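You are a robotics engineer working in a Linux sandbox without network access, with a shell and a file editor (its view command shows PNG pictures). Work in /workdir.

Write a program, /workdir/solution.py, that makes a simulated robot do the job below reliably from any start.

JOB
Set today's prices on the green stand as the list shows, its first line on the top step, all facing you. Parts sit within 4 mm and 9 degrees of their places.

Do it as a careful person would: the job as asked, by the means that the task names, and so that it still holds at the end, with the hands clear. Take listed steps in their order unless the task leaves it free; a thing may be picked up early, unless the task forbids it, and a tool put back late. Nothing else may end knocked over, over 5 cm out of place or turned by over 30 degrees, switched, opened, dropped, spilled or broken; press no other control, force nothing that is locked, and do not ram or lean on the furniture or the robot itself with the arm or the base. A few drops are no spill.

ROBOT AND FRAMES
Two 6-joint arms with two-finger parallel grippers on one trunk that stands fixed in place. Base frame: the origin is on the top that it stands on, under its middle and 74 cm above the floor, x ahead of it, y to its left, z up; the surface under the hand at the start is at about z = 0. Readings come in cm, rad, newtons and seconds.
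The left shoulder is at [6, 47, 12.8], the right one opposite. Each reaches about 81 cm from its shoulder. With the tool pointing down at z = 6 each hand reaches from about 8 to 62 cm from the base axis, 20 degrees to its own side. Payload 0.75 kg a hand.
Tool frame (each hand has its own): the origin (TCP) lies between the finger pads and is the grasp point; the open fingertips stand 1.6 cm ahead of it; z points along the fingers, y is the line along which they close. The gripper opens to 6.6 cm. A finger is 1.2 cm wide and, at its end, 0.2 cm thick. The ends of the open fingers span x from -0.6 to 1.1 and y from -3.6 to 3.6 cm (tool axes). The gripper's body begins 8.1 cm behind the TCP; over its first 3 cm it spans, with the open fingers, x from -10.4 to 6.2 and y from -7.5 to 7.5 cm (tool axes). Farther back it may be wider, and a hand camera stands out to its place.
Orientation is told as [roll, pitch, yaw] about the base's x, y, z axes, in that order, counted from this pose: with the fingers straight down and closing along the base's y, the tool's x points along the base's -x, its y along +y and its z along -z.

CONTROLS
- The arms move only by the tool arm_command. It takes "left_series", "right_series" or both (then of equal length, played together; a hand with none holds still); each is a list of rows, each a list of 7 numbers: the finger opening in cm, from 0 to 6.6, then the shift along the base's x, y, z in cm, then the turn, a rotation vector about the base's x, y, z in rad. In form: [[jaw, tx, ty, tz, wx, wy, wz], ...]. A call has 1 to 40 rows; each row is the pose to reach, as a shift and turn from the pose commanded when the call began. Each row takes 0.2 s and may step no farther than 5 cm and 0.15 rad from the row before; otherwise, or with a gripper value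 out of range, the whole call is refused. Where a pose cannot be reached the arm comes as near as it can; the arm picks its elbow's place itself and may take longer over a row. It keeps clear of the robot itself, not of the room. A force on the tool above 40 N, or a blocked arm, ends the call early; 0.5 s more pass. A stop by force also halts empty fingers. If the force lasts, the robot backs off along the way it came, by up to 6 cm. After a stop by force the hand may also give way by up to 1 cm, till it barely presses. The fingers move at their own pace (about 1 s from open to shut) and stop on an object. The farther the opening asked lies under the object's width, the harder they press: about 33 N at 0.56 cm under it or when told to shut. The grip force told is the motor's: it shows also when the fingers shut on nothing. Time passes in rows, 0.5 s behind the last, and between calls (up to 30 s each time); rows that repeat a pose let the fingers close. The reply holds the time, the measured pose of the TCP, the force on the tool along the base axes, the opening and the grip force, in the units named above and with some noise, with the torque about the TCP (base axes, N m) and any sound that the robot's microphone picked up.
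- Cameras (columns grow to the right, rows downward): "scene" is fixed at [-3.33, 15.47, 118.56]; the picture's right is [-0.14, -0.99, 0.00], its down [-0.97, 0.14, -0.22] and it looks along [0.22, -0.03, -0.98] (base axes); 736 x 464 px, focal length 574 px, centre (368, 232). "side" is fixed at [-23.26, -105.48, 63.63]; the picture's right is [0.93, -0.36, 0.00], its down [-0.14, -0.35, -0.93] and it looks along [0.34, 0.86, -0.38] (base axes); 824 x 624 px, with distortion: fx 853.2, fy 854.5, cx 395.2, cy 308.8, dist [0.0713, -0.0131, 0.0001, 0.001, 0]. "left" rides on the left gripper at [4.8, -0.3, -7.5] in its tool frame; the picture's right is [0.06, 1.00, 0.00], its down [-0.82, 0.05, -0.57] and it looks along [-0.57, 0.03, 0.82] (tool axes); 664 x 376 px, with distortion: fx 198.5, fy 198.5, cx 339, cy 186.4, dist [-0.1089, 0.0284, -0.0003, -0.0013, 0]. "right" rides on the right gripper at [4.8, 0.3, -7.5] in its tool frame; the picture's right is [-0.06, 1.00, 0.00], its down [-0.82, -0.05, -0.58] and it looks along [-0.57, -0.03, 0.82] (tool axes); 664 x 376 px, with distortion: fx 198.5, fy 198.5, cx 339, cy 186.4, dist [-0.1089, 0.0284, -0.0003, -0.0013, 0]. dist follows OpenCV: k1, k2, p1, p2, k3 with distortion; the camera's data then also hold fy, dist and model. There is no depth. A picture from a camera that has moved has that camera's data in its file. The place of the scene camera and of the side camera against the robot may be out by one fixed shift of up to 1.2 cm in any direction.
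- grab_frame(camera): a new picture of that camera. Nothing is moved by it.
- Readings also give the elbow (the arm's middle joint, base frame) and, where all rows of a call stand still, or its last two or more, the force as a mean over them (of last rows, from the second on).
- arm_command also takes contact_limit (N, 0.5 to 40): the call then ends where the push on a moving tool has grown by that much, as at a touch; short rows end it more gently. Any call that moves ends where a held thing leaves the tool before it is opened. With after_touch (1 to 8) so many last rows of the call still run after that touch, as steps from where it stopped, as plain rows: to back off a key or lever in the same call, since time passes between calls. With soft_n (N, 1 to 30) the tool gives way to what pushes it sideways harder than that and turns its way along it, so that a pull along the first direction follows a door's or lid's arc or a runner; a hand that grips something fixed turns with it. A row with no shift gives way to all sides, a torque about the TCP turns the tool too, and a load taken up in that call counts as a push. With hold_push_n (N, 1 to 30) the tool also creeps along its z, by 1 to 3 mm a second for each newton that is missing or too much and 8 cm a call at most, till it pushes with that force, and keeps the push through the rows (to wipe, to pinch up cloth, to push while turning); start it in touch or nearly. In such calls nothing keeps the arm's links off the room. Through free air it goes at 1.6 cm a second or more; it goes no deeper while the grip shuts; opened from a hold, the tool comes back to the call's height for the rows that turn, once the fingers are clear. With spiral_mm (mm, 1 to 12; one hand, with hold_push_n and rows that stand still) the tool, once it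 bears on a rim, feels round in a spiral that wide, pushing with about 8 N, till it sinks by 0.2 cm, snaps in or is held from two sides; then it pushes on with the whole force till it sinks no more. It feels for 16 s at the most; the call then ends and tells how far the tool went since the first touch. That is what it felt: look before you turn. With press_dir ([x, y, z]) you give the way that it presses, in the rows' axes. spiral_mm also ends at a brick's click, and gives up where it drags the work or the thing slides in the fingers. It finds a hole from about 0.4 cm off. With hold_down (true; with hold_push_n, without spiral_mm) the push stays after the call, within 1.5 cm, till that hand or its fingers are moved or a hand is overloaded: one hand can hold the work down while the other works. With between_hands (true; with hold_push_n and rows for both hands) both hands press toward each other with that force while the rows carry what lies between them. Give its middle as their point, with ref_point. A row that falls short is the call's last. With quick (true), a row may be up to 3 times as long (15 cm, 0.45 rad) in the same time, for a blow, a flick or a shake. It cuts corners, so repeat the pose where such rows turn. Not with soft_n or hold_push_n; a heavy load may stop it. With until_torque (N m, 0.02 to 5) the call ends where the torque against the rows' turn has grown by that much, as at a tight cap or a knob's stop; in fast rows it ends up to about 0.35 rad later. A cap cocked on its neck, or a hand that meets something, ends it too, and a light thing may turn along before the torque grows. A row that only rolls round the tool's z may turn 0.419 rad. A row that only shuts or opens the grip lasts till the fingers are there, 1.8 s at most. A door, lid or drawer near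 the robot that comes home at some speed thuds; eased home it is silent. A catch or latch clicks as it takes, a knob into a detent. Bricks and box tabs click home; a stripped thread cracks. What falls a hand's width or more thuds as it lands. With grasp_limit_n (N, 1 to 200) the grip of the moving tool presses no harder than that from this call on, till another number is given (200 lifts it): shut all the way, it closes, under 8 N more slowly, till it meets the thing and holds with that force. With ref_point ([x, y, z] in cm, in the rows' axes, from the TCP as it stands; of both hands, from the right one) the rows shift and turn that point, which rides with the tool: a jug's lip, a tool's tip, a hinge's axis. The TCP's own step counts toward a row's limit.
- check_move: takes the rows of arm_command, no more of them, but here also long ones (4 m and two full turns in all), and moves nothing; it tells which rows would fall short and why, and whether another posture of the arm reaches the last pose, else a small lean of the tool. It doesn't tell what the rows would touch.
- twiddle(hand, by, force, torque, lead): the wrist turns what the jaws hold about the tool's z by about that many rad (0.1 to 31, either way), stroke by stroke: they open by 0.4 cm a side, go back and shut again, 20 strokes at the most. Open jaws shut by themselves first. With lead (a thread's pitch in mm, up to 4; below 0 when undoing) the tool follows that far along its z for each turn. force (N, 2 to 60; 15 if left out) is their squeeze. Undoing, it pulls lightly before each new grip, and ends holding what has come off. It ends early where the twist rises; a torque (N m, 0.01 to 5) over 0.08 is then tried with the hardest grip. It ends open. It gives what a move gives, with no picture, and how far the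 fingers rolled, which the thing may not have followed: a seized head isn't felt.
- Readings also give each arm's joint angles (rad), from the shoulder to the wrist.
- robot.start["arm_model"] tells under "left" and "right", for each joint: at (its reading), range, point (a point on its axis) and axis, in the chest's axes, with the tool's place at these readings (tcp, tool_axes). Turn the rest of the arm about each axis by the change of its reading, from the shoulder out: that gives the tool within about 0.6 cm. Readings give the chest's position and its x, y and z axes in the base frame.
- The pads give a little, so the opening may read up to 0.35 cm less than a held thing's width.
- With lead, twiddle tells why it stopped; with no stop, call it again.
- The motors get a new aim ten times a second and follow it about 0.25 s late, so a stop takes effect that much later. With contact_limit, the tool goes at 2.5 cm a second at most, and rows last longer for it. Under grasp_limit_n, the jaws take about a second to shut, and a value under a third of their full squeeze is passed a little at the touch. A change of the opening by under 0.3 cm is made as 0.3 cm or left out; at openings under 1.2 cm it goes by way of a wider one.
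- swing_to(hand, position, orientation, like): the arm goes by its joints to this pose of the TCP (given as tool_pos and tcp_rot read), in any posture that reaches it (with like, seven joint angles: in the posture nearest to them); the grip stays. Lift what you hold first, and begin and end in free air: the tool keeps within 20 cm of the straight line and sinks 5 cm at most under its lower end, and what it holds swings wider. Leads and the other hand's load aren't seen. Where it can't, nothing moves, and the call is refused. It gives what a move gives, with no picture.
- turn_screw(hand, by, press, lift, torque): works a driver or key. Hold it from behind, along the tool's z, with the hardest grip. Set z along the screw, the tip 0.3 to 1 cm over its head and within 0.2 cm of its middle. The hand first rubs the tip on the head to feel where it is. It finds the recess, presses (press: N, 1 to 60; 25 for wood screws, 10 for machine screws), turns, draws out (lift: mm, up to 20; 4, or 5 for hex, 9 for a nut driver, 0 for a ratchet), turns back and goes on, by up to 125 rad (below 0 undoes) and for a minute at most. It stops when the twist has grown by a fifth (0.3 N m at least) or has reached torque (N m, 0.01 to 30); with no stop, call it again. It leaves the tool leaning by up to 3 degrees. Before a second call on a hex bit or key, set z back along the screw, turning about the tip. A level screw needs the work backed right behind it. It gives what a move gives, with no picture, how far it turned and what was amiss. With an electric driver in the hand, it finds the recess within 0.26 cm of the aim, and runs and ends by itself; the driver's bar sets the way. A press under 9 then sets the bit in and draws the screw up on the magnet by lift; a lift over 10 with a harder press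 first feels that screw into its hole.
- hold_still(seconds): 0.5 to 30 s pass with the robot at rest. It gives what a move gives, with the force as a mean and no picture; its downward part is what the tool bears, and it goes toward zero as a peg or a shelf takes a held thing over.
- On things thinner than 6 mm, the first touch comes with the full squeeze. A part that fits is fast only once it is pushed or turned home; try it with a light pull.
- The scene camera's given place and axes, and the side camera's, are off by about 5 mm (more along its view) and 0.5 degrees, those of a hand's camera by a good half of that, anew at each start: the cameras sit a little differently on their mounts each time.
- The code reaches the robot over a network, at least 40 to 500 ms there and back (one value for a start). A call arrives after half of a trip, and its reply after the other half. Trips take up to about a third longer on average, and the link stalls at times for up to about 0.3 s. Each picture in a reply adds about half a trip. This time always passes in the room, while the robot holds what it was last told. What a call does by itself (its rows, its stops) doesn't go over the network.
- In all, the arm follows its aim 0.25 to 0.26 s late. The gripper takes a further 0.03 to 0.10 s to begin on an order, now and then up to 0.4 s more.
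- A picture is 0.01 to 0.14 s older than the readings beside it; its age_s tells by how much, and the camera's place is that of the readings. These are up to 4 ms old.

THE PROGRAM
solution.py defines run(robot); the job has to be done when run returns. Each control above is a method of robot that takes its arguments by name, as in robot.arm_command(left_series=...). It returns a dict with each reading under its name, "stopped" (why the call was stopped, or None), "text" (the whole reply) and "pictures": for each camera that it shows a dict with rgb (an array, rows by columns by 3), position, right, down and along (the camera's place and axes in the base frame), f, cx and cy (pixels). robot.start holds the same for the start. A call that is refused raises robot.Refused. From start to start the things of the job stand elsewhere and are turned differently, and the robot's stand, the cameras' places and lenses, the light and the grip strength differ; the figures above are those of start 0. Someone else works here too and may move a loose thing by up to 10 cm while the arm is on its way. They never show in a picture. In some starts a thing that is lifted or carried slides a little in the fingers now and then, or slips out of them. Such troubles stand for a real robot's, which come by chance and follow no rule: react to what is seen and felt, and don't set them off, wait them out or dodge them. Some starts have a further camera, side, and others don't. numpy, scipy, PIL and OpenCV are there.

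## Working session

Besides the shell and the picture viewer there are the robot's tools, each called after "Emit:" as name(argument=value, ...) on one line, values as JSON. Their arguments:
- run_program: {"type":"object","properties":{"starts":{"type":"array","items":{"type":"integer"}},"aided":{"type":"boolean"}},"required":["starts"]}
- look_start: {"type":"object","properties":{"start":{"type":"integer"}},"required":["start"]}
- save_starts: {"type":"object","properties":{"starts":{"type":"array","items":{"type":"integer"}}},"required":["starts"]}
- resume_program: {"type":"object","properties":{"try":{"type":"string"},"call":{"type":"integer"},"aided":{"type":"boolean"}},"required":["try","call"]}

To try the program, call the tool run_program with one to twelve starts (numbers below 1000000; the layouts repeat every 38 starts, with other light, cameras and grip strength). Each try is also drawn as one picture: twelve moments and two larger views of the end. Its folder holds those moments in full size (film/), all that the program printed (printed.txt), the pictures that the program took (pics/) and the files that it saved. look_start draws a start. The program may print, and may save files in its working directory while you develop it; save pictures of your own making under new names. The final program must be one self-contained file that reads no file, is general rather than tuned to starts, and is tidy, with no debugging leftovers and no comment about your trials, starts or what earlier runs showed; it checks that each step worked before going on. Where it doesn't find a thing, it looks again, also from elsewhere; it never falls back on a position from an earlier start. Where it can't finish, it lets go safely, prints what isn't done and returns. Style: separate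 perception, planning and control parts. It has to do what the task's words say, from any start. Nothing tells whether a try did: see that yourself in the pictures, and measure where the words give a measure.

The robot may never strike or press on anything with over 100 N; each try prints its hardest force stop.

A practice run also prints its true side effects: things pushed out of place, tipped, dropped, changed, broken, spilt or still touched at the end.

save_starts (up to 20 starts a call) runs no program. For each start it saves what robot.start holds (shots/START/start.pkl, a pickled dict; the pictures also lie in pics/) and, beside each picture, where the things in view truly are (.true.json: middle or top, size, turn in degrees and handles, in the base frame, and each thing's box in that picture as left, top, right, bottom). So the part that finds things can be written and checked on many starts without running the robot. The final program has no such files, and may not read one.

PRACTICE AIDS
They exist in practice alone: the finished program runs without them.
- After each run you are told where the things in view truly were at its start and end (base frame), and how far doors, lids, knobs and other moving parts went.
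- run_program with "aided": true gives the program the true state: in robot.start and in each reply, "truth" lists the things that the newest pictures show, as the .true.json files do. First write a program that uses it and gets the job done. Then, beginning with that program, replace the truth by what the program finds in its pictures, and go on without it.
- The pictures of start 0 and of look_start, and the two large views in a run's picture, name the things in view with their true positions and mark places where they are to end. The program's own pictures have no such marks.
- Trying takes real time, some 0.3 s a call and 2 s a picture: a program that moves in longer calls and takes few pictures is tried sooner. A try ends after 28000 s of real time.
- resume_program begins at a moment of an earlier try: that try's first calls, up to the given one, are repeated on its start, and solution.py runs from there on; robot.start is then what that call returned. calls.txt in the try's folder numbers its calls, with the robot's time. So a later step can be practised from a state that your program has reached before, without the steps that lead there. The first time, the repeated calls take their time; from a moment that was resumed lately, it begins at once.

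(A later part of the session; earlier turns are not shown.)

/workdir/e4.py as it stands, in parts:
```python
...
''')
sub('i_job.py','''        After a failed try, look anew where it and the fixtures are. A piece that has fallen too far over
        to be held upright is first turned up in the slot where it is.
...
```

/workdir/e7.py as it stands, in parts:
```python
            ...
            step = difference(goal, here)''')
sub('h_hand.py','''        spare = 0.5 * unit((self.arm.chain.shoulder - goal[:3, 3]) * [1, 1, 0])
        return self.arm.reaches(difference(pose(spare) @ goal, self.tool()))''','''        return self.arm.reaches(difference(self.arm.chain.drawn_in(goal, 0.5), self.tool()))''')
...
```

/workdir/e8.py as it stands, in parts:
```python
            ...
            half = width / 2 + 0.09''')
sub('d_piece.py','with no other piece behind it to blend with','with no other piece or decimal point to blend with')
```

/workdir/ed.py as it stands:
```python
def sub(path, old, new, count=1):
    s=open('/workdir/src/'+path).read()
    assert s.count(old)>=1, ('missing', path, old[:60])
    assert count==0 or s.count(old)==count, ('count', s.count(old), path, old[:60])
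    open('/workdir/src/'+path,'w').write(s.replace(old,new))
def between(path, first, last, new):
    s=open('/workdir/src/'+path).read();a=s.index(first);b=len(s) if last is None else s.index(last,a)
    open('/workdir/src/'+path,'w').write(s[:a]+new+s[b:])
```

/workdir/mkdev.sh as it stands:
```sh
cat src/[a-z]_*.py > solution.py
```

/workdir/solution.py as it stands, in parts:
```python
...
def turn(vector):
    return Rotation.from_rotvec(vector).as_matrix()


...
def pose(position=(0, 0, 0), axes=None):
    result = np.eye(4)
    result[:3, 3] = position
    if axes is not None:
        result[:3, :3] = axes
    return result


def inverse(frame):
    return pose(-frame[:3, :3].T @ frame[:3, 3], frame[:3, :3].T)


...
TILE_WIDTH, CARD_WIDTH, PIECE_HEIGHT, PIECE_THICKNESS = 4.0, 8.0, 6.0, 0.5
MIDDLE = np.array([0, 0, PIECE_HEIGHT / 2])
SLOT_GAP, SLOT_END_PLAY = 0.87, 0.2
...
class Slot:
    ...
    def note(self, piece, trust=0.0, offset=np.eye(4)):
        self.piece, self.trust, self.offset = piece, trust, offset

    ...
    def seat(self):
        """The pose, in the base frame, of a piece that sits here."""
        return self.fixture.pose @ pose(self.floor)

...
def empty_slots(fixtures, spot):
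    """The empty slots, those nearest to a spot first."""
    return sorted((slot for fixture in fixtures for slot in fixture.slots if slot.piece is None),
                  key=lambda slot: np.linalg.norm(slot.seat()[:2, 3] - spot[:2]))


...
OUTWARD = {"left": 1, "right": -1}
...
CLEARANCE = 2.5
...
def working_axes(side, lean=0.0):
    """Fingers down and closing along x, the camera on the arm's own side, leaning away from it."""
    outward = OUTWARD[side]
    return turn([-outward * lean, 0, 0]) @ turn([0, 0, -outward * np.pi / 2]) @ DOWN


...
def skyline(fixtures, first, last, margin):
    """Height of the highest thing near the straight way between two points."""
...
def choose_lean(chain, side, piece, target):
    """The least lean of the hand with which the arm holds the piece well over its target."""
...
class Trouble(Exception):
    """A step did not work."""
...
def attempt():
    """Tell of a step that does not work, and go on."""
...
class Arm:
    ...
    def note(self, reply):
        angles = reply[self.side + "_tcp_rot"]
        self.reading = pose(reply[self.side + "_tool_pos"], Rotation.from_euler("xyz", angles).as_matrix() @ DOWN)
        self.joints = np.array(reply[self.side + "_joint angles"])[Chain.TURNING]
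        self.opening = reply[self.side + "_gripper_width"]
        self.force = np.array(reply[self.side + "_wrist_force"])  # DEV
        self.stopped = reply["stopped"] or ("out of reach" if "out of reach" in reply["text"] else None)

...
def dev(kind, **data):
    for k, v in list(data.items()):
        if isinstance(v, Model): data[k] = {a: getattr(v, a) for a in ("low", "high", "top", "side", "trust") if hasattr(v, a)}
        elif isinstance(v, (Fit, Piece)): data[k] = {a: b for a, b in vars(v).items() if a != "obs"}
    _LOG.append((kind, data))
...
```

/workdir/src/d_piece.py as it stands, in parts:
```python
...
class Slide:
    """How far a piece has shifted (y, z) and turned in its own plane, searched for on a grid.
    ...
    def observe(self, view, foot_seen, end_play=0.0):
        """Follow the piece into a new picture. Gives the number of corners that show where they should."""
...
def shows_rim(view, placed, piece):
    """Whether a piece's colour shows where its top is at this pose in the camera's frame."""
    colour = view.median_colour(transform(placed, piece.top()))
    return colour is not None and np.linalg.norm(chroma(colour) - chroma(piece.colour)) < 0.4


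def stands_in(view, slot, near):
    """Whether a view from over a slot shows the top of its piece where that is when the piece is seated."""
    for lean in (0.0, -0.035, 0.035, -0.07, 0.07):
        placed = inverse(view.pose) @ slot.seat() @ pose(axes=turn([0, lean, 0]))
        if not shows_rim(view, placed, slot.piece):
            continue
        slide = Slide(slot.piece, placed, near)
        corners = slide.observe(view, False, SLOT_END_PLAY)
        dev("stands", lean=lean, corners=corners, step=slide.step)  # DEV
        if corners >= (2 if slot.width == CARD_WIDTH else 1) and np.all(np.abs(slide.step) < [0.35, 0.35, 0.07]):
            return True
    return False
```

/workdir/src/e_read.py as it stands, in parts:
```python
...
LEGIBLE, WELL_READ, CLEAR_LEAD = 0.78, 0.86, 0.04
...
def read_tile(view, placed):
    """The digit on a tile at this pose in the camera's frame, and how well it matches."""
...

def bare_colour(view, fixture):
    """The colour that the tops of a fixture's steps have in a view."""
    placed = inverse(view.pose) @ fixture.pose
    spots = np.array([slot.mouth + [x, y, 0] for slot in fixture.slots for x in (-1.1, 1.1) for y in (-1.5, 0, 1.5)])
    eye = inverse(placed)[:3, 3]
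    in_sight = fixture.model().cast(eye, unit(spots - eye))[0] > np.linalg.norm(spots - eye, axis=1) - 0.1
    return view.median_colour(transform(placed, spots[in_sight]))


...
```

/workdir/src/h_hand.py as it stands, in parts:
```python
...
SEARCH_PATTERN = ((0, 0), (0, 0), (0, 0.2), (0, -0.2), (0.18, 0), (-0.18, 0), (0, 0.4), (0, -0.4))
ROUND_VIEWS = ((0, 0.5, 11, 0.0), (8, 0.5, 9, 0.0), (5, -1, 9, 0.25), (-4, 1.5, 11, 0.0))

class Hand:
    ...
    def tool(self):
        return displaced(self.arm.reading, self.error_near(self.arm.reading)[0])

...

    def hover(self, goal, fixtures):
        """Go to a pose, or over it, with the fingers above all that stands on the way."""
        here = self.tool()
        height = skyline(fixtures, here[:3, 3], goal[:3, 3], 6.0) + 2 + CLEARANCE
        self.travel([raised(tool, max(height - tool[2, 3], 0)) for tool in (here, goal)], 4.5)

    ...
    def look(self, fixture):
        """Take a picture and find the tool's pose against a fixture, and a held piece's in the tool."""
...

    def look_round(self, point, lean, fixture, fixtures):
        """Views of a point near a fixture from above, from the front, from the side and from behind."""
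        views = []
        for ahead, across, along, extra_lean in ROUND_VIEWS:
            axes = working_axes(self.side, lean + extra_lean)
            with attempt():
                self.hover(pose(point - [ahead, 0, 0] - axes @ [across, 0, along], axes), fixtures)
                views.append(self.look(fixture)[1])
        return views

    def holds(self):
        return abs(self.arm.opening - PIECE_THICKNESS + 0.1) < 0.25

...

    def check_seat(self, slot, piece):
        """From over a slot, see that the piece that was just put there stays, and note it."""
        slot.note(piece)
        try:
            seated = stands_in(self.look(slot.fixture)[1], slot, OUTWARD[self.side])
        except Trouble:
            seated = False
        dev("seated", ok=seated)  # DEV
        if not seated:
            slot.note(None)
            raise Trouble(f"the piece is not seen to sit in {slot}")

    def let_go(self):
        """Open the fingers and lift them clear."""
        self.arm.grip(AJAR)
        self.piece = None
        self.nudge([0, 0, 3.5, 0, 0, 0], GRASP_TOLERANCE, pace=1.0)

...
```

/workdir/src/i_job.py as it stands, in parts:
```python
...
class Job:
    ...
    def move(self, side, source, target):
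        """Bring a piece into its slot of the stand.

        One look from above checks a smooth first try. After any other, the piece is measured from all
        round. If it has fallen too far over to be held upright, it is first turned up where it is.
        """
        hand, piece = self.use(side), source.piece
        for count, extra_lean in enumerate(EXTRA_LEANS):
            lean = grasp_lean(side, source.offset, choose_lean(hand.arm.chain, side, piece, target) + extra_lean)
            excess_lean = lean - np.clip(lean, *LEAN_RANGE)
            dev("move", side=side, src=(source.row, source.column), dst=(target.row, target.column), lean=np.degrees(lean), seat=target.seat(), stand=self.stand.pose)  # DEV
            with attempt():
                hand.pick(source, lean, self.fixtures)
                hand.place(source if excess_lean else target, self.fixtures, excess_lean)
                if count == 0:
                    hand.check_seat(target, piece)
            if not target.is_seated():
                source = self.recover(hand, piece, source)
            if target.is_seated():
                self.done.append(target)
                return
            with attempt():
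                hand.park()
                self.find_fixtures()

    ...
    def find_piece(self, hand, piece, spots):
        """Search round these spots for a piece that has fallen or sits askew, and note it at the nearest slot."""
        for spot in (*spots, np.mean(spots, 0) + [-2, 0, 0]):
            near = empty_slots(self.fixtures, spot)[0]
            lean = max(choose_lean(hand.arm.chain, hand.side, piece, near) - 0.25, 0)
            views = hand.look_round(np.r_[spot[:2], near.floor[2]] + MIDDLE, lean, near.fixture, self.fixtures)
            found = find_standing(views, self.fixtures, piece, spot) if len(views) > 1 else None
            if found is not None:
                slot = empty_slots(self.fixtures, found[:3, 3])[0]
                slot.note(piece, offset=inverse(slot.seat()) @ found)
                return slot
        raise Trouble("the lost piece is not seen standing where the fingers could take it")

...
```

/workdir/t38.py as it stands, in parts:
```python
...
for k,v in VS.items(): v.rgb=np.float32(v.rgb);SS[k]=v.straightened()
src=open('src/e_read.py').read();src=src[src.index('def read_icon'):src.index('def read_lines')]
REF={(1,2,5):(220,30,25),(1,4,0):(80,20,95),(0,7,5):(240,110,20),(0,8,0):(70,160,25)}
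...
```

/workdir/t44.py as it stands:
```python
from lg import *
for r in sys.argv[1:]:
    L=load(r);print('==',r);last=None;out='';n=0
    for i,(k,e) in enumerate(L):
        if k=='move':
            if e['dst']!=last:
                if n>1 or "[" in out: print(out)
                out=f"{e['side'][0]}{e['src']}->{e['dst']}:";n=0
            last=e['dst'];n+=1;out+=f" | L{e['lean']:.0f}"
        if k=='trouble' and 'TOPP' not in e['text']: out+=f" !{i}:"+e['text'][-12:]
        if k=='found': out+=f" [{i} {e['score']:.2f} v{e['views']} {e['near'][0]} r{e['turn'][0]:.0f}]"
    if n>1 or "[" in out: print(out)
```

```bash
cd /workdir && cat > e9.py <<'E'
from ed import sub, between
sub('h_hand.py','ROUND_VIEWS = (','FRONT_VIEW = (6.5, 1, 9, 0.0)\nROUND_VIEWS = (')
between('h_hand.py','    def look_round(','    def holds(','''    def look_from(self, places, spot, piece, fixtures):
        """Views of a piece's likely spot, from places given as: ahead of it, beside it, over it, extra lean."""
        views, near = [], empty_slots(fixtures, spot)[0]
        point = np.r_[spot[:2], near.floor[2]] + MIDDLE
        lean = max(choose_lean(self.arm.chain, self.side, piece, near) - 0.25, 0)
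        for ahead, across, along, extra_lean in places:
            axes = working_axes(self.side, lean + extra_lean)
            with attempt():
                self.hover(pose(point - [ahead, 0, 0] - axes @ [across, 0, along], axes), fixtures, point + MIDDLE)
                views.append(self.look(near.fixture)[1])
        return views

''')
sub('h_hand.py','''    def hover(self, goal, fixtures):
        """Go to a pose, or over it, with the fingers above all that stands on the way."""
        here = self.tool()
        height = skyline(fixtures, here[:3, 3], goal[:3, 3], 6.0) + 2 + CLEARANCE
''','''    def hover(self, goal, fixtures, top=0.0):
        """Go to a pose, or over it, with the fingers above this top and all that is known to stand on the way."""
        here = self.tool()
        height = max(top, skyline(fixtures, here[:3, 3], goal[:3, 3], 6.0)) + 2 + CLEARANCE
''')
sub('h_hand.py','fixtures, point + MIDDLE)','fixtures, top)')
sub('h_hand.py','        point = np.r_[spot[:2], near.floor[2]] + MIDDLE\n','        point, top = np.r_[spot[:2], near.floor[2]] + MIDDLE, near.floor[2] + PIECE_HEIGHT\n')
between('h_hand.py','    def check_seat(','    def let_go(','''    def check_seat(self, slot, piece, fixtures):
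        """See that a piece sits in a slot and note it there: a card by its rim, a tile by its digit."""
        if piece.width == CARD_WIDTH:
            seated = card_sits(self.look(slot.fixture)[1], slot, piece, OUTWARD[self.side])
        else:
            views = self.look_from([FRONT_VIEW], slot.seat()[:3, 3], piece, fixtures)
            seated = any(tile_sits(view, slot, piece) for view in views)
        dev("seated", ok=seated)  # DEV
        if not seated:
            raise Trouble(f"the piece is not seen to sit in {slot}")
        slot.note(piece)

''')
between('d_piece.py','def stands_in(',None,'''def card_sits(view, slot, card, near):
    """Whether a view from over a slot shows both top corners of a card where they are when it is seated."""
    for lean in (0.0, -0.035, 0.035, -0.07, 0.07):
        placed = inverse(view.pose) @ slot.seat() @ pose(axes=turn([0, lean, 0]))
        if not shows_rim(view, placed, card):
            continue
        slide = Slide(card, placed, near)
        corners = slide.observe(view, False, SLOT_END_PLAY)
        dev("stands", lean=lean, corners=corners, step=slide.step)  # DEV
        if corners == 2 and np.all(np.abs(slide.step) < [0.35, 0.35, 0.07]):
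            return True
    return False
''')
sub('e_read.py','def bare_colour(','''def tile_sits(view, slot, tile):
    """Whether a view from the front shows a tile's digit upright and where it is when the tile is seated."""
    digit, legibility = read_tile(view, inverse(view.pose) @ slot.seat())
    dev("sits", digit=digit, wanted=tile.digit, legibility=legibility)  # DEV
    return digit == tile.digit and legibility > WELL_READ


def bare_colour(''')
between('i_job.py','''            near = empty_slots(self.fixtures, spot)[0]''','''            found = find_standing''','''            views = hand.look_from(ROUND_VIEWS, spot, piece, self.fixtures)
''')
sub('i_job.py','hand.check_seat(target, piece)','hand.check_seat(target, piece, self.fixtures)')
sub('i_job.py','''        One look from above checks a smooth first try. After any other, the piece is measured from all
        round. If it has fallen too far over to be held upright, it is first turned up where it is.''','''        One look checks a smooth first try. After any other, the piece is measured from all round.
        If it has fallen too far over to be held upright, it is first turned up where it is.''')
E
python e9.py; sh mkdev.sh; python -m py_compile solution.py; grep -n "stands_in\|look_round" src/*.py
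```

```text
(no output)
```

Emit:
run_program(starts=[202,29,31,1,26,36,23,11,105,107,112,150], aided=true)

```text
start 202: the program ran to its end; ended at 829 s after 519 calls; force stops 0; side effects: none; picture: runs/024_start202/film.png
truly, at the start (base frame, cm): tomato card middle [26.2, 38.5, 5.7], turned -90.0 degrees; number one tile middle [21.0, 31.5, 4.5], turned -90.0 degrees; number two tile middle [15.8, -16.5, 3.3], turned -90.0 degrees; number five tile middle [21.0, 26.5, 4.5], turned -90.0 degrees; aubergine card middle [26.2, -28.5, 5.7], turned -90.0 degrees; number one tile middle [21.0, -16.5, 4.5], turned -90.0 degrees; number four tile middle [15.8, 31.5, 3.3], turned -90.0 degrees; number zero tile middle [15.8, 26.5, 3.3], turned -90.0 degrees; carrot card middle [21.0, 38.5, 4.5], turned -90.0 degrees; number zero tile middle [15.8, -21.5, 3.3], turned -90.0 degrees; number seven tile middle [31.4, -21.5, 6.9], turned -90.0 degrees; number five tile middle [26.2, -16.5, 5.7], turned -90.0 degrees; lime card middle [21.0, -28.5, 4.5], turned -90.0 degrees; number zero tile middle [26.2, -21.5, 5.7], turned -90.0 degrees; number eight tile middle [26.2, 31.5, 5.7], turned -90.0 degrees; number zero tile middle [31.4, -16.5, 6.9], turned -90.0 degrees
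truly, at the end (base frame, cm): tomato card middle [31.8, 13.5, 10.0], turned -90.0 degrees; number one tile middle [31.8, 5.5, 10.0], turned -90.0 degrees; number two tile middle [31.9, -0.1, 10.0], turned -90.0 degrees; number five tile middle [21.4, -5.2, 5.6], turned -90.0 degrees; aubergine card middle [26.6, 13.4, 7.8], turned -90.0 degrees; number one tile middle [26.6, 5.5, 7.8], turned -90.0 degrees; number four tile middle [26.6, 0.0, 7.8], turned -90.0 degrees; number zero tile middle [21.4, 5.6, 5.6], turned -90.0 degrees; carrot card middle [21.4, 13.6, 5.6], turned -90.0 degrees; number zero tile middle [16.2, -5.3, 3.4], turned -90.0 degrees; number seven tile middle [21.6, -0.1, 5.6], turned -90.0 degrees; number five tile middle [31.9, -5.4, 10.0], turned -90.0 degrees; lime card middle [16.2, 13.5, 3.4], turned -90.0 degrees; number zero tile middle [16.1, 5.5, 3.4], turned -90.0 degrees; number eight tile middle [16.2, -0.1, 3.4], turned -90.0 degrees; number zero tile middle [26.6, -5.4, 7.8], turned -90.0 degrees
A step failed: the piece is not seen to sit in slot 3 of step 2 of the green stand.
The prices are set.
cpu 53

start 29: the program ran to its end; ended at 813 s after 613 calls; force stops 0; side effects: none; picture: runs/024_start29/film.png
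truly, at the start (base frame, cm): tomato card middle [26.2, 43.5, 5.7], turned -90.0 degrees; number one tile middle [21.0, 36.5, 4.5], turned -90.0 degrees; number two tile middle [15.8, -11.5, 3.3], turned -90.0 degrees; number five tile middle [21.0, 31.5, 4.5], turned -90.0 degrees; aubergine card middle [26.2, -23.5, 5.7], turned -90.0 degrees; number one tile middle [21.0, -11.5, 4.5], turned -90.0 degrees; number four tile middle [15.8, 36.5, 3.3], turned -90.0 degrees; number zero tile middle [15.8, 31.5, 3.3], turned -90.0 degrees; carrot card middle [21.0, 43.5, 4.5], turned -90.0 degrees; number zero tile middle [15.8, -16.5, 3.3], turned -90.0 degrees; number seven tile middle [31.4, -16.5, 6.9], turned -90.0 degrees; number five tile middle [26.2, -11.5, 5.7], turned -90.0 degrees; lime card middle [21.0, -23.5, 4.5], turned -90.0 degrees; number zero tile middle [26.2, -16.5, 5.7], turned -90.0 degrees; number eight tile middle [26.2, 36.5, 5.7], turned -90.0 degrees; number zero tile middle [31.4, -11.5, 6.9], turned -90.0 degrees
truly, at the end (base frame, cm): tomato card middle [31.8, 18.6, 10.0], turned -90.0 degrees; number one tile middle [31.8, 10.5, 10.0], turned -90.0 degrees; number two tile middle [31.8, 5.0, 10.0], turned -90.0 degrees; number five tile middle [32.0, -0.3, 10.0], turned -90.0 degrees; aubergine card middle [26.6, 18.6, 7.8], turned -90.0 degrees; number one tile middle [26.7, 10.5, 7.8], turned -90.0 degrees; number four tile middle [26.5, 5.0, 7.8], turned -90.0 degrees; number zero tile middle [21.4, 10.6, 5.6], turned -90.0 degrees; carrot card middle [21.4, 18.4, 5.6], turned -90.0 degrees; number zero tile middle [16.1, -0.3, 3.4], turned -90.0 degrees; number seven tile middle [21.3, 4.9, 5.6], turned -90.0 degrees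; number five tile middle [21.4, -0.3, 5.6], turned -90.0 degrees; lime card middle [16.2, 18.5, 3.4], turned -90.0 degrees; number zero tile middle [16.2, 10.5, 3.4], turned -90.0 degrees; number eight tile middle [16.2, 4.9, 3.4], turned -90.0 degrees; number zero tile middle [26.6, -0.4, 7.8], turned -90.0 degrees
A step failed: the piece is not seen to sit in slot 4 of step 4 of the green stand.
The prices are set.
cpu 53

start 31: the program ran to its end; ended at 889 s after 530 calls; force stops 0; side effects: none; picture: runs/024_start31/film.png
truly, at the start (base frame, cm): tomato card middle [26.2, 28.5, 5.7], turned -90.0 degrees; number one tile middle [21.0, 21.5, 4.5], turned -90.0 degrees; number two tile middle [15.8, -26.5, 3.3], turned -90.0 degrees; number five tile middle [21.0, 16.5, 4.5], turned -90.0 degrees; aubergine card middle [26.2, -38.5, 5.7], turned -90.0 degrees; number one tile middle [21.0, -26.5, 4.5], turned -90.0 degrees; number four tile middle [15.8, 21.5, 3.3], turned -90.0 degrees; number zero tile middle [15.8, 16.5, 3.3], turned -90.0 degrees; carrot card middle [21.0, 28.5, 4.5], turned -90.0 degrees; number zero tile middle [15.8, -31.5, 3.3], turned -90.0 degrees; number seven tile middle [31.4, -31.5, 6.9], turned -90.0 degrees; number five tile middle [26.2, -26.5, 5.7], turned -90.0 degrees; lime card middle [21.0, -38.5, 4.5], turned -90.0 degrees; number zero tile middle [26.2, -31.5, 5.7], turned -90.0 degrees; number eight tile middle [26.2, 21.5, 5.7], turned -90.0 degrees; number zero tile middle [31.4, -26.5, 6.9], turned -90.0 degrees
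truly, at the end (base frame, cm): tomato card middle [31.8, 3.4, 10.0], turned -90.0 degrees; number one tile middle [26.6, -4.4, 7.8], turned -90.0 degrees; number two tile middle [31.8, -10.1, 10.0], turned -90.0 degrees; number five tile middle [21.4, -15.2, 5.6], turned -90.0 degrees; aubergine card middle [26.6, 3.5, 7.8], turned -90.0 degrees; number one tile middle [31.9, -4.5, 10.0], turned -90.0 degrees; number four tile middle [26.5, -10.1, 7.8], turned -90.0 degrees; number zero tile middle [16.2, -4.5, 3.4], turned -90.0 degrees; carrot card middle [21.5, 3.6, 5.6], turned -90.0 degrees; number zero tile middle [26.6, -15.3, 7.8], turned -90.0 degrees; number seven tile middle [21.5, -10.2, 5.6], turned -90.0 degrees; number five tile middle [31.7, -15.4, 10.0], turned -90.0 degrees; lime card middle [16.2, 3.4, 3.4], turned -90.0 degrees; number zero tile middle [16.2, -15.4, 3.4], turned -91.0 degrees; number eight tile middle [16.2, -10.2, 3.4], turned -90.0 degrees; number zero tile middle [21.4, -4.5, 5.6], turned -90.0 degrees
The prices are set.
cpu 47

start 1: the program ran to its end; ended at 727 s after 526 calls; force stops 0; side effects: none; picture: runs/024_start1/film.png
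truly, at the start (base frame, cm): tomato card middle [26.2, 43.5, 5.7], turned -90.0 degrees; number one tile middle [21.0, 36.5, 4.5], turned -90.0 degrees; number two tile middle [15.8, -11.5, 3.3], turned -90.0 degrees; number five tile middle [21.0, 31.5, 4.5], turned -90.0 degrees; aubergine card middle [26.2, -23.5, 5.7], turned -90.0 degrees; number one tile middle [21.0, -11.5, 4.5], turned -90.0 degrees; number four tile middle [15.8, 36.5, 3.3], turned -90.0 degrees; number zero tile middle [15.8, 31.5, 3.3], turned -90.0 degrees; carrot card middle [21.0, 43.5, 4.5], turned -90.0 degrees; number zero tile middle [15.8, -16.5, 3.3], turned -90.0 degrees; number seven tile middle [31.4, -16.5, 6.9], turned -90.0 degrees; number five tile middle [26.2, -11.5, 5.7], turned -90.0 degrees; lime card middle [21.0, -23.5, 4.5], turned -90.0 degrees; number zero tile middle [26.2, -16.5, 5.7], turned -90.0 degrees; number eight tile middle [26.2, 36.5, 5.7], turned -90.0 degrees; number zero tile middle [31.4, -11.5, 6.9], turned -90.0 degrees
truly, at the end (base frame, cm): tomato card middle [31.8, 18.6, 10.0], turned -90.0 degrees; number one tile middle [31.7, 10.6, 10.0], turned -90.0 degrees; number two tile middle [31.8, 4.8, 10.0], turned -90.0 degrees; number five tile middle [31.8, -0.4, 10.0], turned -90.0 degrees; aubergine card middle [26.6, 18.4, 7.8], turned -90.0 degrees; number one tile middle [26.6, 10.4, 7.8], turned -90.0 degrees; number four tile middle [26.6, 4.9, 7.8], turned -90.0 degrees; number zero tile middle [21.3, 10.4, 5.6], turned -90.0 degrees; carrot card middle [21.4, 18.6, 5.6], turned -90.0 degrees; number zero tile middle [16.2, -0.3, 3.4], turned -90.0 degrees; number seven tile middle [21.4, 4.8, 5.6], turned -90.0 degrees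; number five tile middle [21.4, -0.3, 5.6], turned -90.0 degrees; lime card middle [16.2, 18.6, 3.4], turned -90.0 degrees; number zero tile middle [16.3, 10.6, 3.4], turned -90.0 degrees; number eight tile middle [16.1, 5.0, 3.4], turned -90.0 degrees; number zero tile middle [26.6, -0.3, 7.8], turned -90.0 degrees
The prices are set.
cpu 45

start 26: the program ran to its end; ended at 924 s after 532 calls; force stops 0; side effects: none; picture: runs/024_start26/film.png
truly, at the start (base frame, cm): tomato card middle [26.2, 33.5, 5.7], turned -90.0 degrees; number one tile middle [21.0, 26.5, 4.5], turned -90.0 degrees; number two tile middle [15.8, -21.5, 3.3], turned -90.0 degrees; number five tile middle [21.0, 21.5, 4.5], turned -90.0 degrees; aubergine card middle [26.2, -33.5, 5.7], turned -90.0 degrees; number one tile middle [21.0, -21.5, 4.5], turned -90.0 degrees; number four tile middle [15.8, 26.5, 3.3], turned -90.0 degrees; number zero tile middle [15.8, 21.5, 3.3], turned -90.0 degrees; carrot card middle [21.0, 33.5, 4.5], turned -90.0 degrees; number zero tile middle [15.8, -26.5, 3.3], turned -90.0 degrees; number seven tile middle [31.4, -26.5, 6.9], turned -90.0 degrees; number five tile middle [26.2, -21.5, 5.7], turned -90.0 degrees; lime card middle [21.0, -33.5, 4.5], turned -90.0 degrees; number zero tile middle [26.2, -26.5, 5.7], turned -90.0 degrees; number eight tile middle [26.2, 26.5, 5.7], turned -90.0 degrees; number zero tile middle [31.4, -21.5, 6.9], turned -90.0 degrees
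truly, at the end (base frame, cm): tomato card middle [31.8, 8.5, 10.0], turned -90.0 degrees; number one tile middle [31.8, 0.6, 10.0], turned -90.0 degrees; number two tile middle [31.8, -5.1, 10.0], turned -91.0 degrees; number five tile middle [21.4, -10.2, 5.6], turned -90.0 degrees; aubergine card middle [26.6, 8.5, 7.8], turned -90.0 degrees; number one tile middle [26.7, 0.5, 7.8], turned -90.0 degrees; number four tile middle [26.6, -5.0, 7.8], turned -90.0 degrees; number zero tile middle [21.3, 0.5, 5.6], turned -90.0 degrees; carrot card middle [21.4, 8.5, 5.6], turned -90.0 degrees; number zero tile middle [16.2, -10.3, 3.4], turned -90.0 degrees; number seven tile middle [21.4, -5.0, 5.6], turned -90.0 degrees; number five tile middle [31.8, -10.4, 10.0], turned -90.0 degrees; lime card middle [16.2, 8.5, 3.4], turned -90.0 degrees; number zero tile middle [16.2, 0.5, 3.4], turned -90.0 degrees; number eight tile middle [16.3, -5.1, 3.4], turned -90.0 degrees; number zero tile middle [26.6, -10.3, 7.8], turned -90.0 degrees
The prices are set.
cpu 46

start 36: the program ran to its end; ended at 785 s after 557 calls; force stops 0; side effects: none; picture: runs/024_start36/film.png
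truly, at the start (base frame, cm): tomato card middle [26.2, 43.5, 5.7], turned -90.0 degrees; number one tile middle [21.0, 36.5, 4.5], turned -90.0 degrees; number two tile middle [15.8, -11.5, 3.3], turned -90.0 degrees; number five tile middle [21.0, 31.5, 4.5], turned -90.0 degrees; aubergine card middle [26.2, -23.5, 5.7], turned -90.0 degrees; number one tile middle [21.0, -11.5, 4.5], turned -90.0 degrees; number four tile middle [15.8, 36.5, 3.3], turned -90.0 degrees; number zero tile middle [15.8, 31.5, 3.3], turned -90.0 degrees; carrot card middle [21.0, 43.5, 4.5], turned -90.0 degrees; number zero tile middle [15.8, -16.5, 3.3], turned -90.0 degrees; number seven tile middle [31.4, -16.5, 6.9], turned -90.0 degrees; number five tile middle [26.2, -11.5, 5.7], turned -90.0 degrees; lime card middle [21.0, -23.5, 4.5], turned -90.0 degrees; number zero tile middle [26.2, -16.5, 5.7], turned -90.0 degrees; number eight tile middle [26.2, 36.5, 5.7], turned -90.0 degrees; number zero tile middle [31.4, -11.5, 6.9], turned -90.0 degrees
truly, at the end (base frame, cm): tomato card middle [31.7, 18.6, 10.0], turned -90.0 degrees; number one tile middle [31.7, 10.6, 10.0], turned -90.0 degrees; number two tile middle [31.7, 5.0, 10.0], turned -90.0 degrees; number five tile middle [21.4, -0.3, 5.6], turned -90.0 degrees; aubergine card middle [26.6, 18.5, 7.8], turned -90.0 degrees; number one tile middle [26.6, 10.5, 7.8], turned -90.0 degrees; number four tile middle [26.4, 4.9, 7.8], turned -90.0 degrees; number zero tile middle [21.4, 10.5, 5.6], turned -90.0 degrees; carrot card middle [21.4, 18.6, 5.6], turned -90.0 degrees; number zero tile middle [16.2, -0.3, 3.4], turned -90.0 degrees; number seven tile middle [21.3, 4.8, 5.6], turned -90.0 degrees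; number five tile middle [31.6, -0.3, 10.0], turned -90.0 degrees; lime card middle [16.2, 18.4, 3.4], turned -90.0 degrees; number zero tile middle [16.1, 10.5, 3.4], turned -90.0 degrees; number eight tile middle [16.2, 4.9, 3.4], turned -90.0 degrees; number zero tile middle [26.6, -0.3, 7.8], turned -90.0 degrees
A step failed: the piece is not seen to sit in slot 3 of step 3 of the green stand.
A step failed: the piece is not seen to sit in slot 4 of step 4 of the green stand.
The prices are set.
cpu 54

start 23: the program ran to its end; ended at 845 s after 583 calls; force stops 0; side effects: none; picture: runs/024_start23/film.png
truly, at the start (base frame, cm): tomato card middle [26.2, 43.5, 5.7], turned -90.0 degrees; number one tile middle [21.0, 36.5, 4.5], turned -90.0 degrees; number two tile middle [15.8, -11.5, 3.3], turned -90.0 degrees; number five tile middle [21.0, 31.5, 4.5], turned -90.0 degrees; aubergine card middle [26.2, -23.5, 5.7], turned -90.0 degrees; number one tile middle [21.0, -11.5, 4.5], turned -90.0 degrees; number four tile middle [15.8, 36.5, 3.3], turned -90.0 degrees; number zero tile middle [15.8, 31.5, 3.3], turned -90.0 degrees; carrot card middle [21.0, 43.5, 4.5], turned -90.0 degrees; number zero tile middle [15.8, -16.5, 3.3], turned -90.0 degrees; number seven tile middle [31.4, -16.5, 6.9], turned -90.0 degrees; number five tile middle [26.2, -11.5, 5.7], turned -90.0 degrees; lime card middle [21.0, -23.5, 4.5], turned -90.0 degrees; number zero tile middle [26.2, -16.5, 5.7], turned -90.0 degrees; number eight tile middle [26.2, 36.5, 5.7], turned -90.0 degrees; number zero tile middle [31.4, -11.5, 6.9], turned -90.0 degrees
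truly, at the end (base frame, cm): tomato card middle [31.8, 18.5, 10.0], turned -90.0 degrees; number one tile middle [31.8, 10.5, 10.0], turned -90.0 degrees; number two tile middle [31.9, 4.9, 10.0], turned -90.0 degrees; number five tile middle [31.6, -0.2, 10.0], turned -90.0 degrees; aubergine card middle [26.6, 18.4, 7.8], turned -90.0 degrees; number one tile middle [26.6, 10.5, 7.8], turned -90.0 degrees; number four tile middle [26.7, 4.9, 7.8], turned -90.0 degrees; number zero tile middle [21.4, 10.5, 5.6], turned -90.0 degrees; carrot card middle [21.4, 18.6, 5.6], turned -90.0 degrees; number zero tile middle [16.2, -0.4, 3.4], turned -90.0 degrees; number seven tile middle [21.4, 5.0, 5.6], turned -90.0 degrees; number five tile middle [21.4, -0.4, 5.6], turned -90.0 degrees; lime card middle [16.2, 18.5, 3.4], turned -90.0 degrees; number zero tile middle [16.2, 10.5, 3.4], turned -90.0 degrees; number eight tile middle [16.2, 5.0, 3.4], turned -90.0 degrees; number zero tile middle [26.6, -0.3, 7.8], turned -90.0 degrees
A step failed: the piece is not seen to sit in slot 4 of step 4 of the green stand.
The prices are set.
cpu 52

start 11: the program ran to its end; ended at 1026 s after 546 calls; force stops 0; side effects: none; picture: runs/024_start11/film.png
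truly, at the start (base frame, cm): tomato card middle [26.2, 33.5, 5.7], turned -90.0 degrees; number one tile middle [21.0, 26.5, 4.5], turned -90.0 degrees; number two tile middle [15.8, -21.5, 3.3], turned -90.0 degrees; number five tile middle [21.0, 21.5, 4.5], turned -90.0 degrees; aubergine card middle [26.2, -33.5, 5.7], turned -90.0 degrees; number one tile middle [21.0, -21.5, 4.5], turned -90.0 degrees; number four tile middle [15.8, 26.5, 3.3], turned -90.0 degrees; number zero tile middle [15.8, 21.5, 3.3], turned -90.0 degrees; carrot card middle [21.0, 33.5, 4.5], turned -90.0 degrees; number zero tile middle [15.8, -26.5, 3.3], turned -90.0 degrees; number seven tile middle [31.4, -26.5, 6.9], turned -90.0 degrees; number five tile middle [26.2, -21.5, 5.7], turned -90.0 degrees; lime card middle [21.0, -33.5, 4.5], turned -90.0 degrees; number zero tile middle [26.2, -26.5, 5.7], turned -90.0 degrees; number eight tile middle [26.2, 26.5, 5.7], turned -90.0 degrees; number zero tile middle [31.4, -21.5, 6.9], turned -90.0 degrees
truly, at the end (base frame, cm): tomato card middle [31.8, 8.6, 10.0], turned -90.0 degrees; number one tile middle [31.8, 0.5, 10.0], turned -90.0 degrees; number two tile middle [31.8, -5.1, 10.0], turned -90.0 degrees; number five tile middle [21.4, -10.2, 5.6], turned -90.0 degrees; aubergine card middle [26.6, 8.4, 7.8], turned -90.0 degrees; number one tile middle [26.5, 0.4, 7.8], turned -90.0 degrees; number four tile middle [26.6, -5.1, 7.8], turned -90.0 degrees; number zero tile middle [21.4, 0.6, 5.6], turned -90.0 degrees; carrot card middle [21.4, 8.5, 5.6], turned -90.0 degrees; number zero tile middle [16.4, -10.3, 3.4], turned -90.0 degrees; number seven tile middle [21.4, -5.2, 5.6], turned -90.0 degrees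; number five tile middle [31.8, -10.4, 10.0], turned -90.0 degrees; lime card middle [16.2, 8.4, 3.4], turned -90.0 degrees; number zero tile middle [16.2, 0.5, 3.4], turned -90.0 degrees; number eight tile middle [16.2, -5.1, 3.4], turned -90.0 degrees; number zero tile middle [26.5, -10.4, 7.8], turned -90.0 degrees
A step failed: the piece is not seen to sit in slot 4 of step 1 of the green stand.
The prices are set.
cpu 50

start 105: the program ran to its end; ended at 845 s after 520 calls; force stops 0; side effects: none; picture: runs/024_start105/film.png
truly, at the start (base frame, cm): tomato card middle [26.2, 43.5, 5.7], turned -90.0 degrees; number one tile middle [21.0, 36.5, 4.5], turned -90.0 degrees; number two tile middle [15.8, -11.5, 3.3], turned -90.0 degrees; number five tile middle [21.0, 31.5, 4.5], turned -90.0 degrees; aubergine card middle [26.2, -23.5, 5.7], turned -90.0 degrees; number one tile middle [21.0, -11.5, 4.5], turned -90.0 degrees; number four tile middle [15.8, 36.5, 3.3], turned -90.0 degrees; number zero tile middle [15.8, 31.5, 3.3], turned -90.0 degrees; carrot card middle [21.0, 43.5, 4.5], turned -90.0 degrees; number zero tile middle [15.8, -16.5, 3.3], turned -90.0 degrees; number seven tile middle [31.4, -16.5, 6.9], turned -90.0 degrees; number five tile middle [26.2, -11.5, 5.7], turned -90.0 degrees; lime card middle [21.0, -23.5, 4.5], turned -90.0 degrees; number zero tile middle [26.2, -16.5, 5.7], turned -90.0 degrees; number eight tile middle [26.2, 36.5, 5.7], turned -90.0 degrees; number zero tile middle [31.4, -11.5, 6.9], turned -90.0 degrees
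truly, at the end (base frame, cm): tomato card middle [31.7, 18.6, 10.0], turned -90.0 degrees; number one tile middle [31.8, 10.5, 10.0], turned -90.0 degrees; number two tile middle [31.8, 4.8, 10.0], turned -90.0 degrees; number five tile middle [21.4, -0.2, 5.6], turned -90.0 degrees; aubergine card middle [26.6, 18.5, 7.8], turned -90.0 degrees; number one tile middle [26.5, 10.4, 7.8], turned -90.0 degrees; number four tile middle [26.6, 4.9, 7.8], turned -90.0 degrees; number zero tile middle [21.4, 10.6, 5.6], turned -90.0 degrees; carrot card middle [21.3, 18.6, 5.6], turned -90.0 degrees; number zero tile middle [16.2, -0.3, 3.4], turned -90.0 degrees; number seven tile middle [21.4, 4.9, 5.6], turned -90.0 degrees; number five tile middle [31.8, -0.3, 10.0], turned -90.0 degrees; lime card middle [16.2, 18.5, 3.4], turned -90.0 degrees; number zero tile middle [16.2, 10.5, 3.4], turned -90.0 degrees; number eight tile middle [16.2, 4.9, 3.4], turned -90.0 degrees; number zero tile middle [26.5, -0.4, 7.8], turned -90.0 degrees
The prices are set.
cpu 49

start 107: the program ran to its end; ended at 712 s after 524 calls; force stops 0; side effects: none; picture: runs/024_start107/film.png
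truly, at the start (base frame, cm): tomato card middle [26.2, 28.5, 5.7], turned -90.0 degrees; number one tile middle [21.0, 21.5, 4.5], turned -90.0 degrees; number two tile middle [15.8, -26.5, 3.3], turned -90.0 degrees; number five tile middle [21.0, 16.5, 4.5], turned -90.0 degrees; aubergine card middle [26.2, -38.5, 5.7], turned -90.0 degrees; number one tile middle [21.0, -26.5, 4.5], turned -90.0 degrees; number four tile middle [15.8, 21.5, 3.3], turned -90.0 degrees; number zero tile middle [15.8, 16.5, 3.3], turned -90.0 degrees; carrot card middle [21.0, 28.5, 4.5], turned -90.0 degrees; number zero tile middle [15.8, -31.5, 3.3], turned -90.0 degrees; number seven tile middle [31.4, -31.5, 6.9], turned -90.0 degrees; number five tile middle [26.2, -26.5, 5.7], turned -90.0 degrees; lime card middle [21.0, -38.5, 4.5], turned -90.0 degrees; number zero tile middle [26.2, -31.5, 5.7], turned -90.0 degrees; number eight tile middle [26.2, 21.5, 5.7], turned -90.0 degrees; number zero tile middle [31.4, -26.5, 6.9], turned -90.0 degrees
truly, at the end (base frame, cm): tomato card middle [31.7, 3.6, 10.0], turned -90.0 degrees; number one tile middle [26.6, -4.4, 7.8], turned -90.0 degrees; number two tile middle [31.9, -10.2, 10.0], turned -90.0 degrees; number five tile middle [21.4, -15.4, 5.6], turned -90.0 degrees; aubergine card middle [26.6, 3.4, 7.8], turned -90.0 degrees; number one tile middle [31.8, -4.4, 10.0], turned -90.0 degrees; number four tile middle [26.5, -10.0, 7.8], turned -90.0 degrees; number zero tile middle [16.2, -4.6, 3.4], turned -90.0 degrees; carrot card middle [21.4, 3.5, 5.6], turned -90.0 degrees; number zero tile middle [26.6, -15.4, 7.8], turned -90.0 degrees; number seven tile middle [21.4, -10.2, 5.6], turned -90.0 degrees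; number five tile middle [31.8, -15.3, 10.0], turned -90.0 degrees; lime card middle [16.2, 3.5, 3.4], turned -90.0 degrees; number zero tile middle [16.2, -15.4, 3.4], turned -90.0 degrees; number eight tile middle [16.2, -10.1, 3.4], turned -90.0 degrees; number zero tile middle [21.3, -4.6, 5.6], turned -90.0 degrees
The prices are set.
cpu 43

start 112: the program ran to its end; ended at 744 s after 550 calls; force stops 0; side effects: none; picture: runs/024_start112/film.png
truly, at the start (base frame, cm): tomato card middle [26.2, 43.5, 5.7], turned -90.0 degrees; number one tile middle [21.0, 36.5, 4.5], turned -90.0 degrees; number two tile middle [15.8, -11.5, 3.3], turned -90.0 degrees; number five tile middle [21.0, 31.5, 4.5], turned -90.0 degrees; aubergine card middle [26.2, -23.5, 5.7], turned -90.0 degrees; number one tile middle [21.0, -11.5, 4.5], turned -90.0 degrees; number four tile middle [15.8, 36.5, 3.3], turned -90.0 degrees; number zero tile middle [15.8, 31.5, 3.3], turned -90.0 degrees; carrot card middle [21.0, 43.5, 4.5], turned -90.0 degrees; number zero tile middle [15.8, -16.5, 3.3], turned -90.0 degrees; number seven tile middle [31.4, -16.5, 6.9], turned -90.0 degrees; number five tile middle [26.2, -11.5, 5.7], turned -90.0 degrees; lime card middle [21.0, -23.5, 4.5], turned -90.0 degrees; number zero tile middle [26.2, -16.5, 5.7], turned -90.0 degrees; number eight tile middle [26.2, 36.5, 5.7], turned -90.0 degrees; number zero tile middle [31.4, -11.5, 6.9], turned -90.0 degrees
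truly, at the end (base frame, cm): tomato card middle [31.7, 18.6, 10.0], turned -90.0 degrees; number one tile middle [31.7, 10.6, 10.0], turned -90.0 degrees; number two tile middle [31.8, 4.9, 10.0], turned -90.0 degrees; number five tile middle [21.4, -0.3, 5.6], turned -90.0 degrees; aubergine card middle [26.6, 18.4, 7.8], turned -90.0 degrees; number one tile middle [26.6, 10.5, 7.8], turned -90.0 degrees; number four tile middle [26.6, 5.0, 7.8], turned -90.0 degrees; number zero tile middle [21.4, 10.6, 5.6], turned -90.0 degrees; carrot card middle [21.4, 18.5, 5.6], turned -90.0 degrees; number zero tile middle [16.2, -0.3, 3.4], turned -90.0 degrees; number seven tile middle [21.4, 5.0, 5.6], turned -90.0 degrees; number five tile middle [31.9, -0.4, 10.0], turned -90.0 degrees; lime card middle [16.2, 18.6, 3.4], turned -90.0 degrees; number zero tile middle [16.2, 10.5, 3.4], turned -90.0 degrees; number eight tile middle [16.2, 4.8, 3.4], turned -90.0 degrees; number zero tile middle [26.6, -0.2, 7.8], turned -90.0 degrees
The prices are set.
cpu 50

start 150: the program ran to its end; ended at 1022 s after 712 calls; force stops 0; side effects: none; picture: runs/024_start150/film.png
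truly, at the start (base frame, cm): tomato card middle [26.2, 43.5, 5.7], turned -90.0 degrees; number one tile middle [21.0, 36.5, 4.5], turned -90.0 degrees; number two tile middle [15.8, -11.5, 3.3], turned -90.0 degrees; number five tile middle [21.0, 31.5, 4.5], turned -90.0 degrees; aubergine card middle [26.2, -23.5, 5.7], turned -90.0 degrees; number one tile middle [21.0, -11.5, 4.5], turned -90.0 degrees; number four tile middle [15.8, 36.5, 3.3], turned -90.0 degrees; number zero tile middle [15.8, 31.5, 3.3], turned -90.0 degrees; carrot card middle [21.0, 43.5, 4.5], turned -90.0 degrees; number zero tile middle [15.8, -16.5, 3.3], turned -90.0 degrees; number seven tile middle [31.4, -16.5, 6.9], turned -90.0 degrees; number five tile middle [26.2, -11.5, 5.7], turned -90.0 degrees; lime card middle [21.0, -23.5, 4.5], turned -90.0 degrees; number zero tile middle [26.2, -16.5, 5.7], turned -90.0 degrees; number eight tile middle [26.2, 36.5, 5.7], turned -90.0 degrees; number zero tile middle [31.4, -11.5, 6.9], turned -90.0 degrees
truly, at the end (base frame, cm): tomato card middle [31.8, 18.6, 10.0], turned -90.0 degrees; number one tile middle [31.8, 10.5, 10.0], turned -90.0 degrees; number two tile middle [31.8, 4.9, 10.0], turned -90.0 degrees; number five tile middle [21.4, -0.2, 5.6], turned -90.0 degrees; aubergine card middle [26.5, 18.6, 7.8], turned -90.0 degrees; number one tile middle [26.8, 10.5, 7.8], turned -90.0 degrees; number four tile middle [26.6, 4.9, 7.8], turned -90.0 degrees; number zero tile middle [21.4, 10.4, 5.6], turned -90.0 degrees; carrot card middle [21.4, 18.6, 5.6], turned -90.0 degrees; number zero tile middle [16.3, -0.3, 3.4], turned -90.0 degrees; number seven tile middle [21.4, 4.9, 5.6], turned -90.0 degrees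; number five tile middle [31.8, -0.4, 10.0], turned -91.0 degrees; lime card middle [16.2, 18.5, 3.4], turned -90.0 degrees; number zero tile middle [16.2, 10.5, 3.4], turned -90.0 degrees; number eight tile middle [16.2, 5.0, 3.4], turned -90.0 degrees; number zero tile middle [26.6, -0.3, 7.8], turned -91.0 degrees
A step failed: the piece is not seen to sit in slot 2 of step 3 of the green stand.
A step failed: a move of the right arm was refused: the rows must be a list of 1 to 40 entries.
The prices are set.
cpu 80
```

```bash
cd /workdir && ls src && wc -l src/* && python t44.py 024_start150 | tail -30
```

```text
a_geom.py
b_parts.py
c_fit.py
d_find.py
d_piece.py
d_stray.py
e_read.py
f_plan.py
g_arm.py
h_hand.py
i_job.py
z_dev.py
   62 src/a_geom.py
  116 src/b_parts.py
  243 src/c_fit.py
   84 src/d_find.py
  113 src/d_piece.py
  159 src/d_stray.py
  193 src/e_read.py
   99 src/f_plan.py
  200 src/g_arm.py
  228 src/h_hand.py
  168 src/i_job.py
   23 src/z_dev.py
 1688 total
== 024_start150
r(1, 0)->(2, 1): | L33 !979: green stand [995 0.71 v4 g r50] | L-8 !1032:o 40 entries [1429 0.99 v4 r r-18] | L37 [1549 0.77 v4 g r-2]
```

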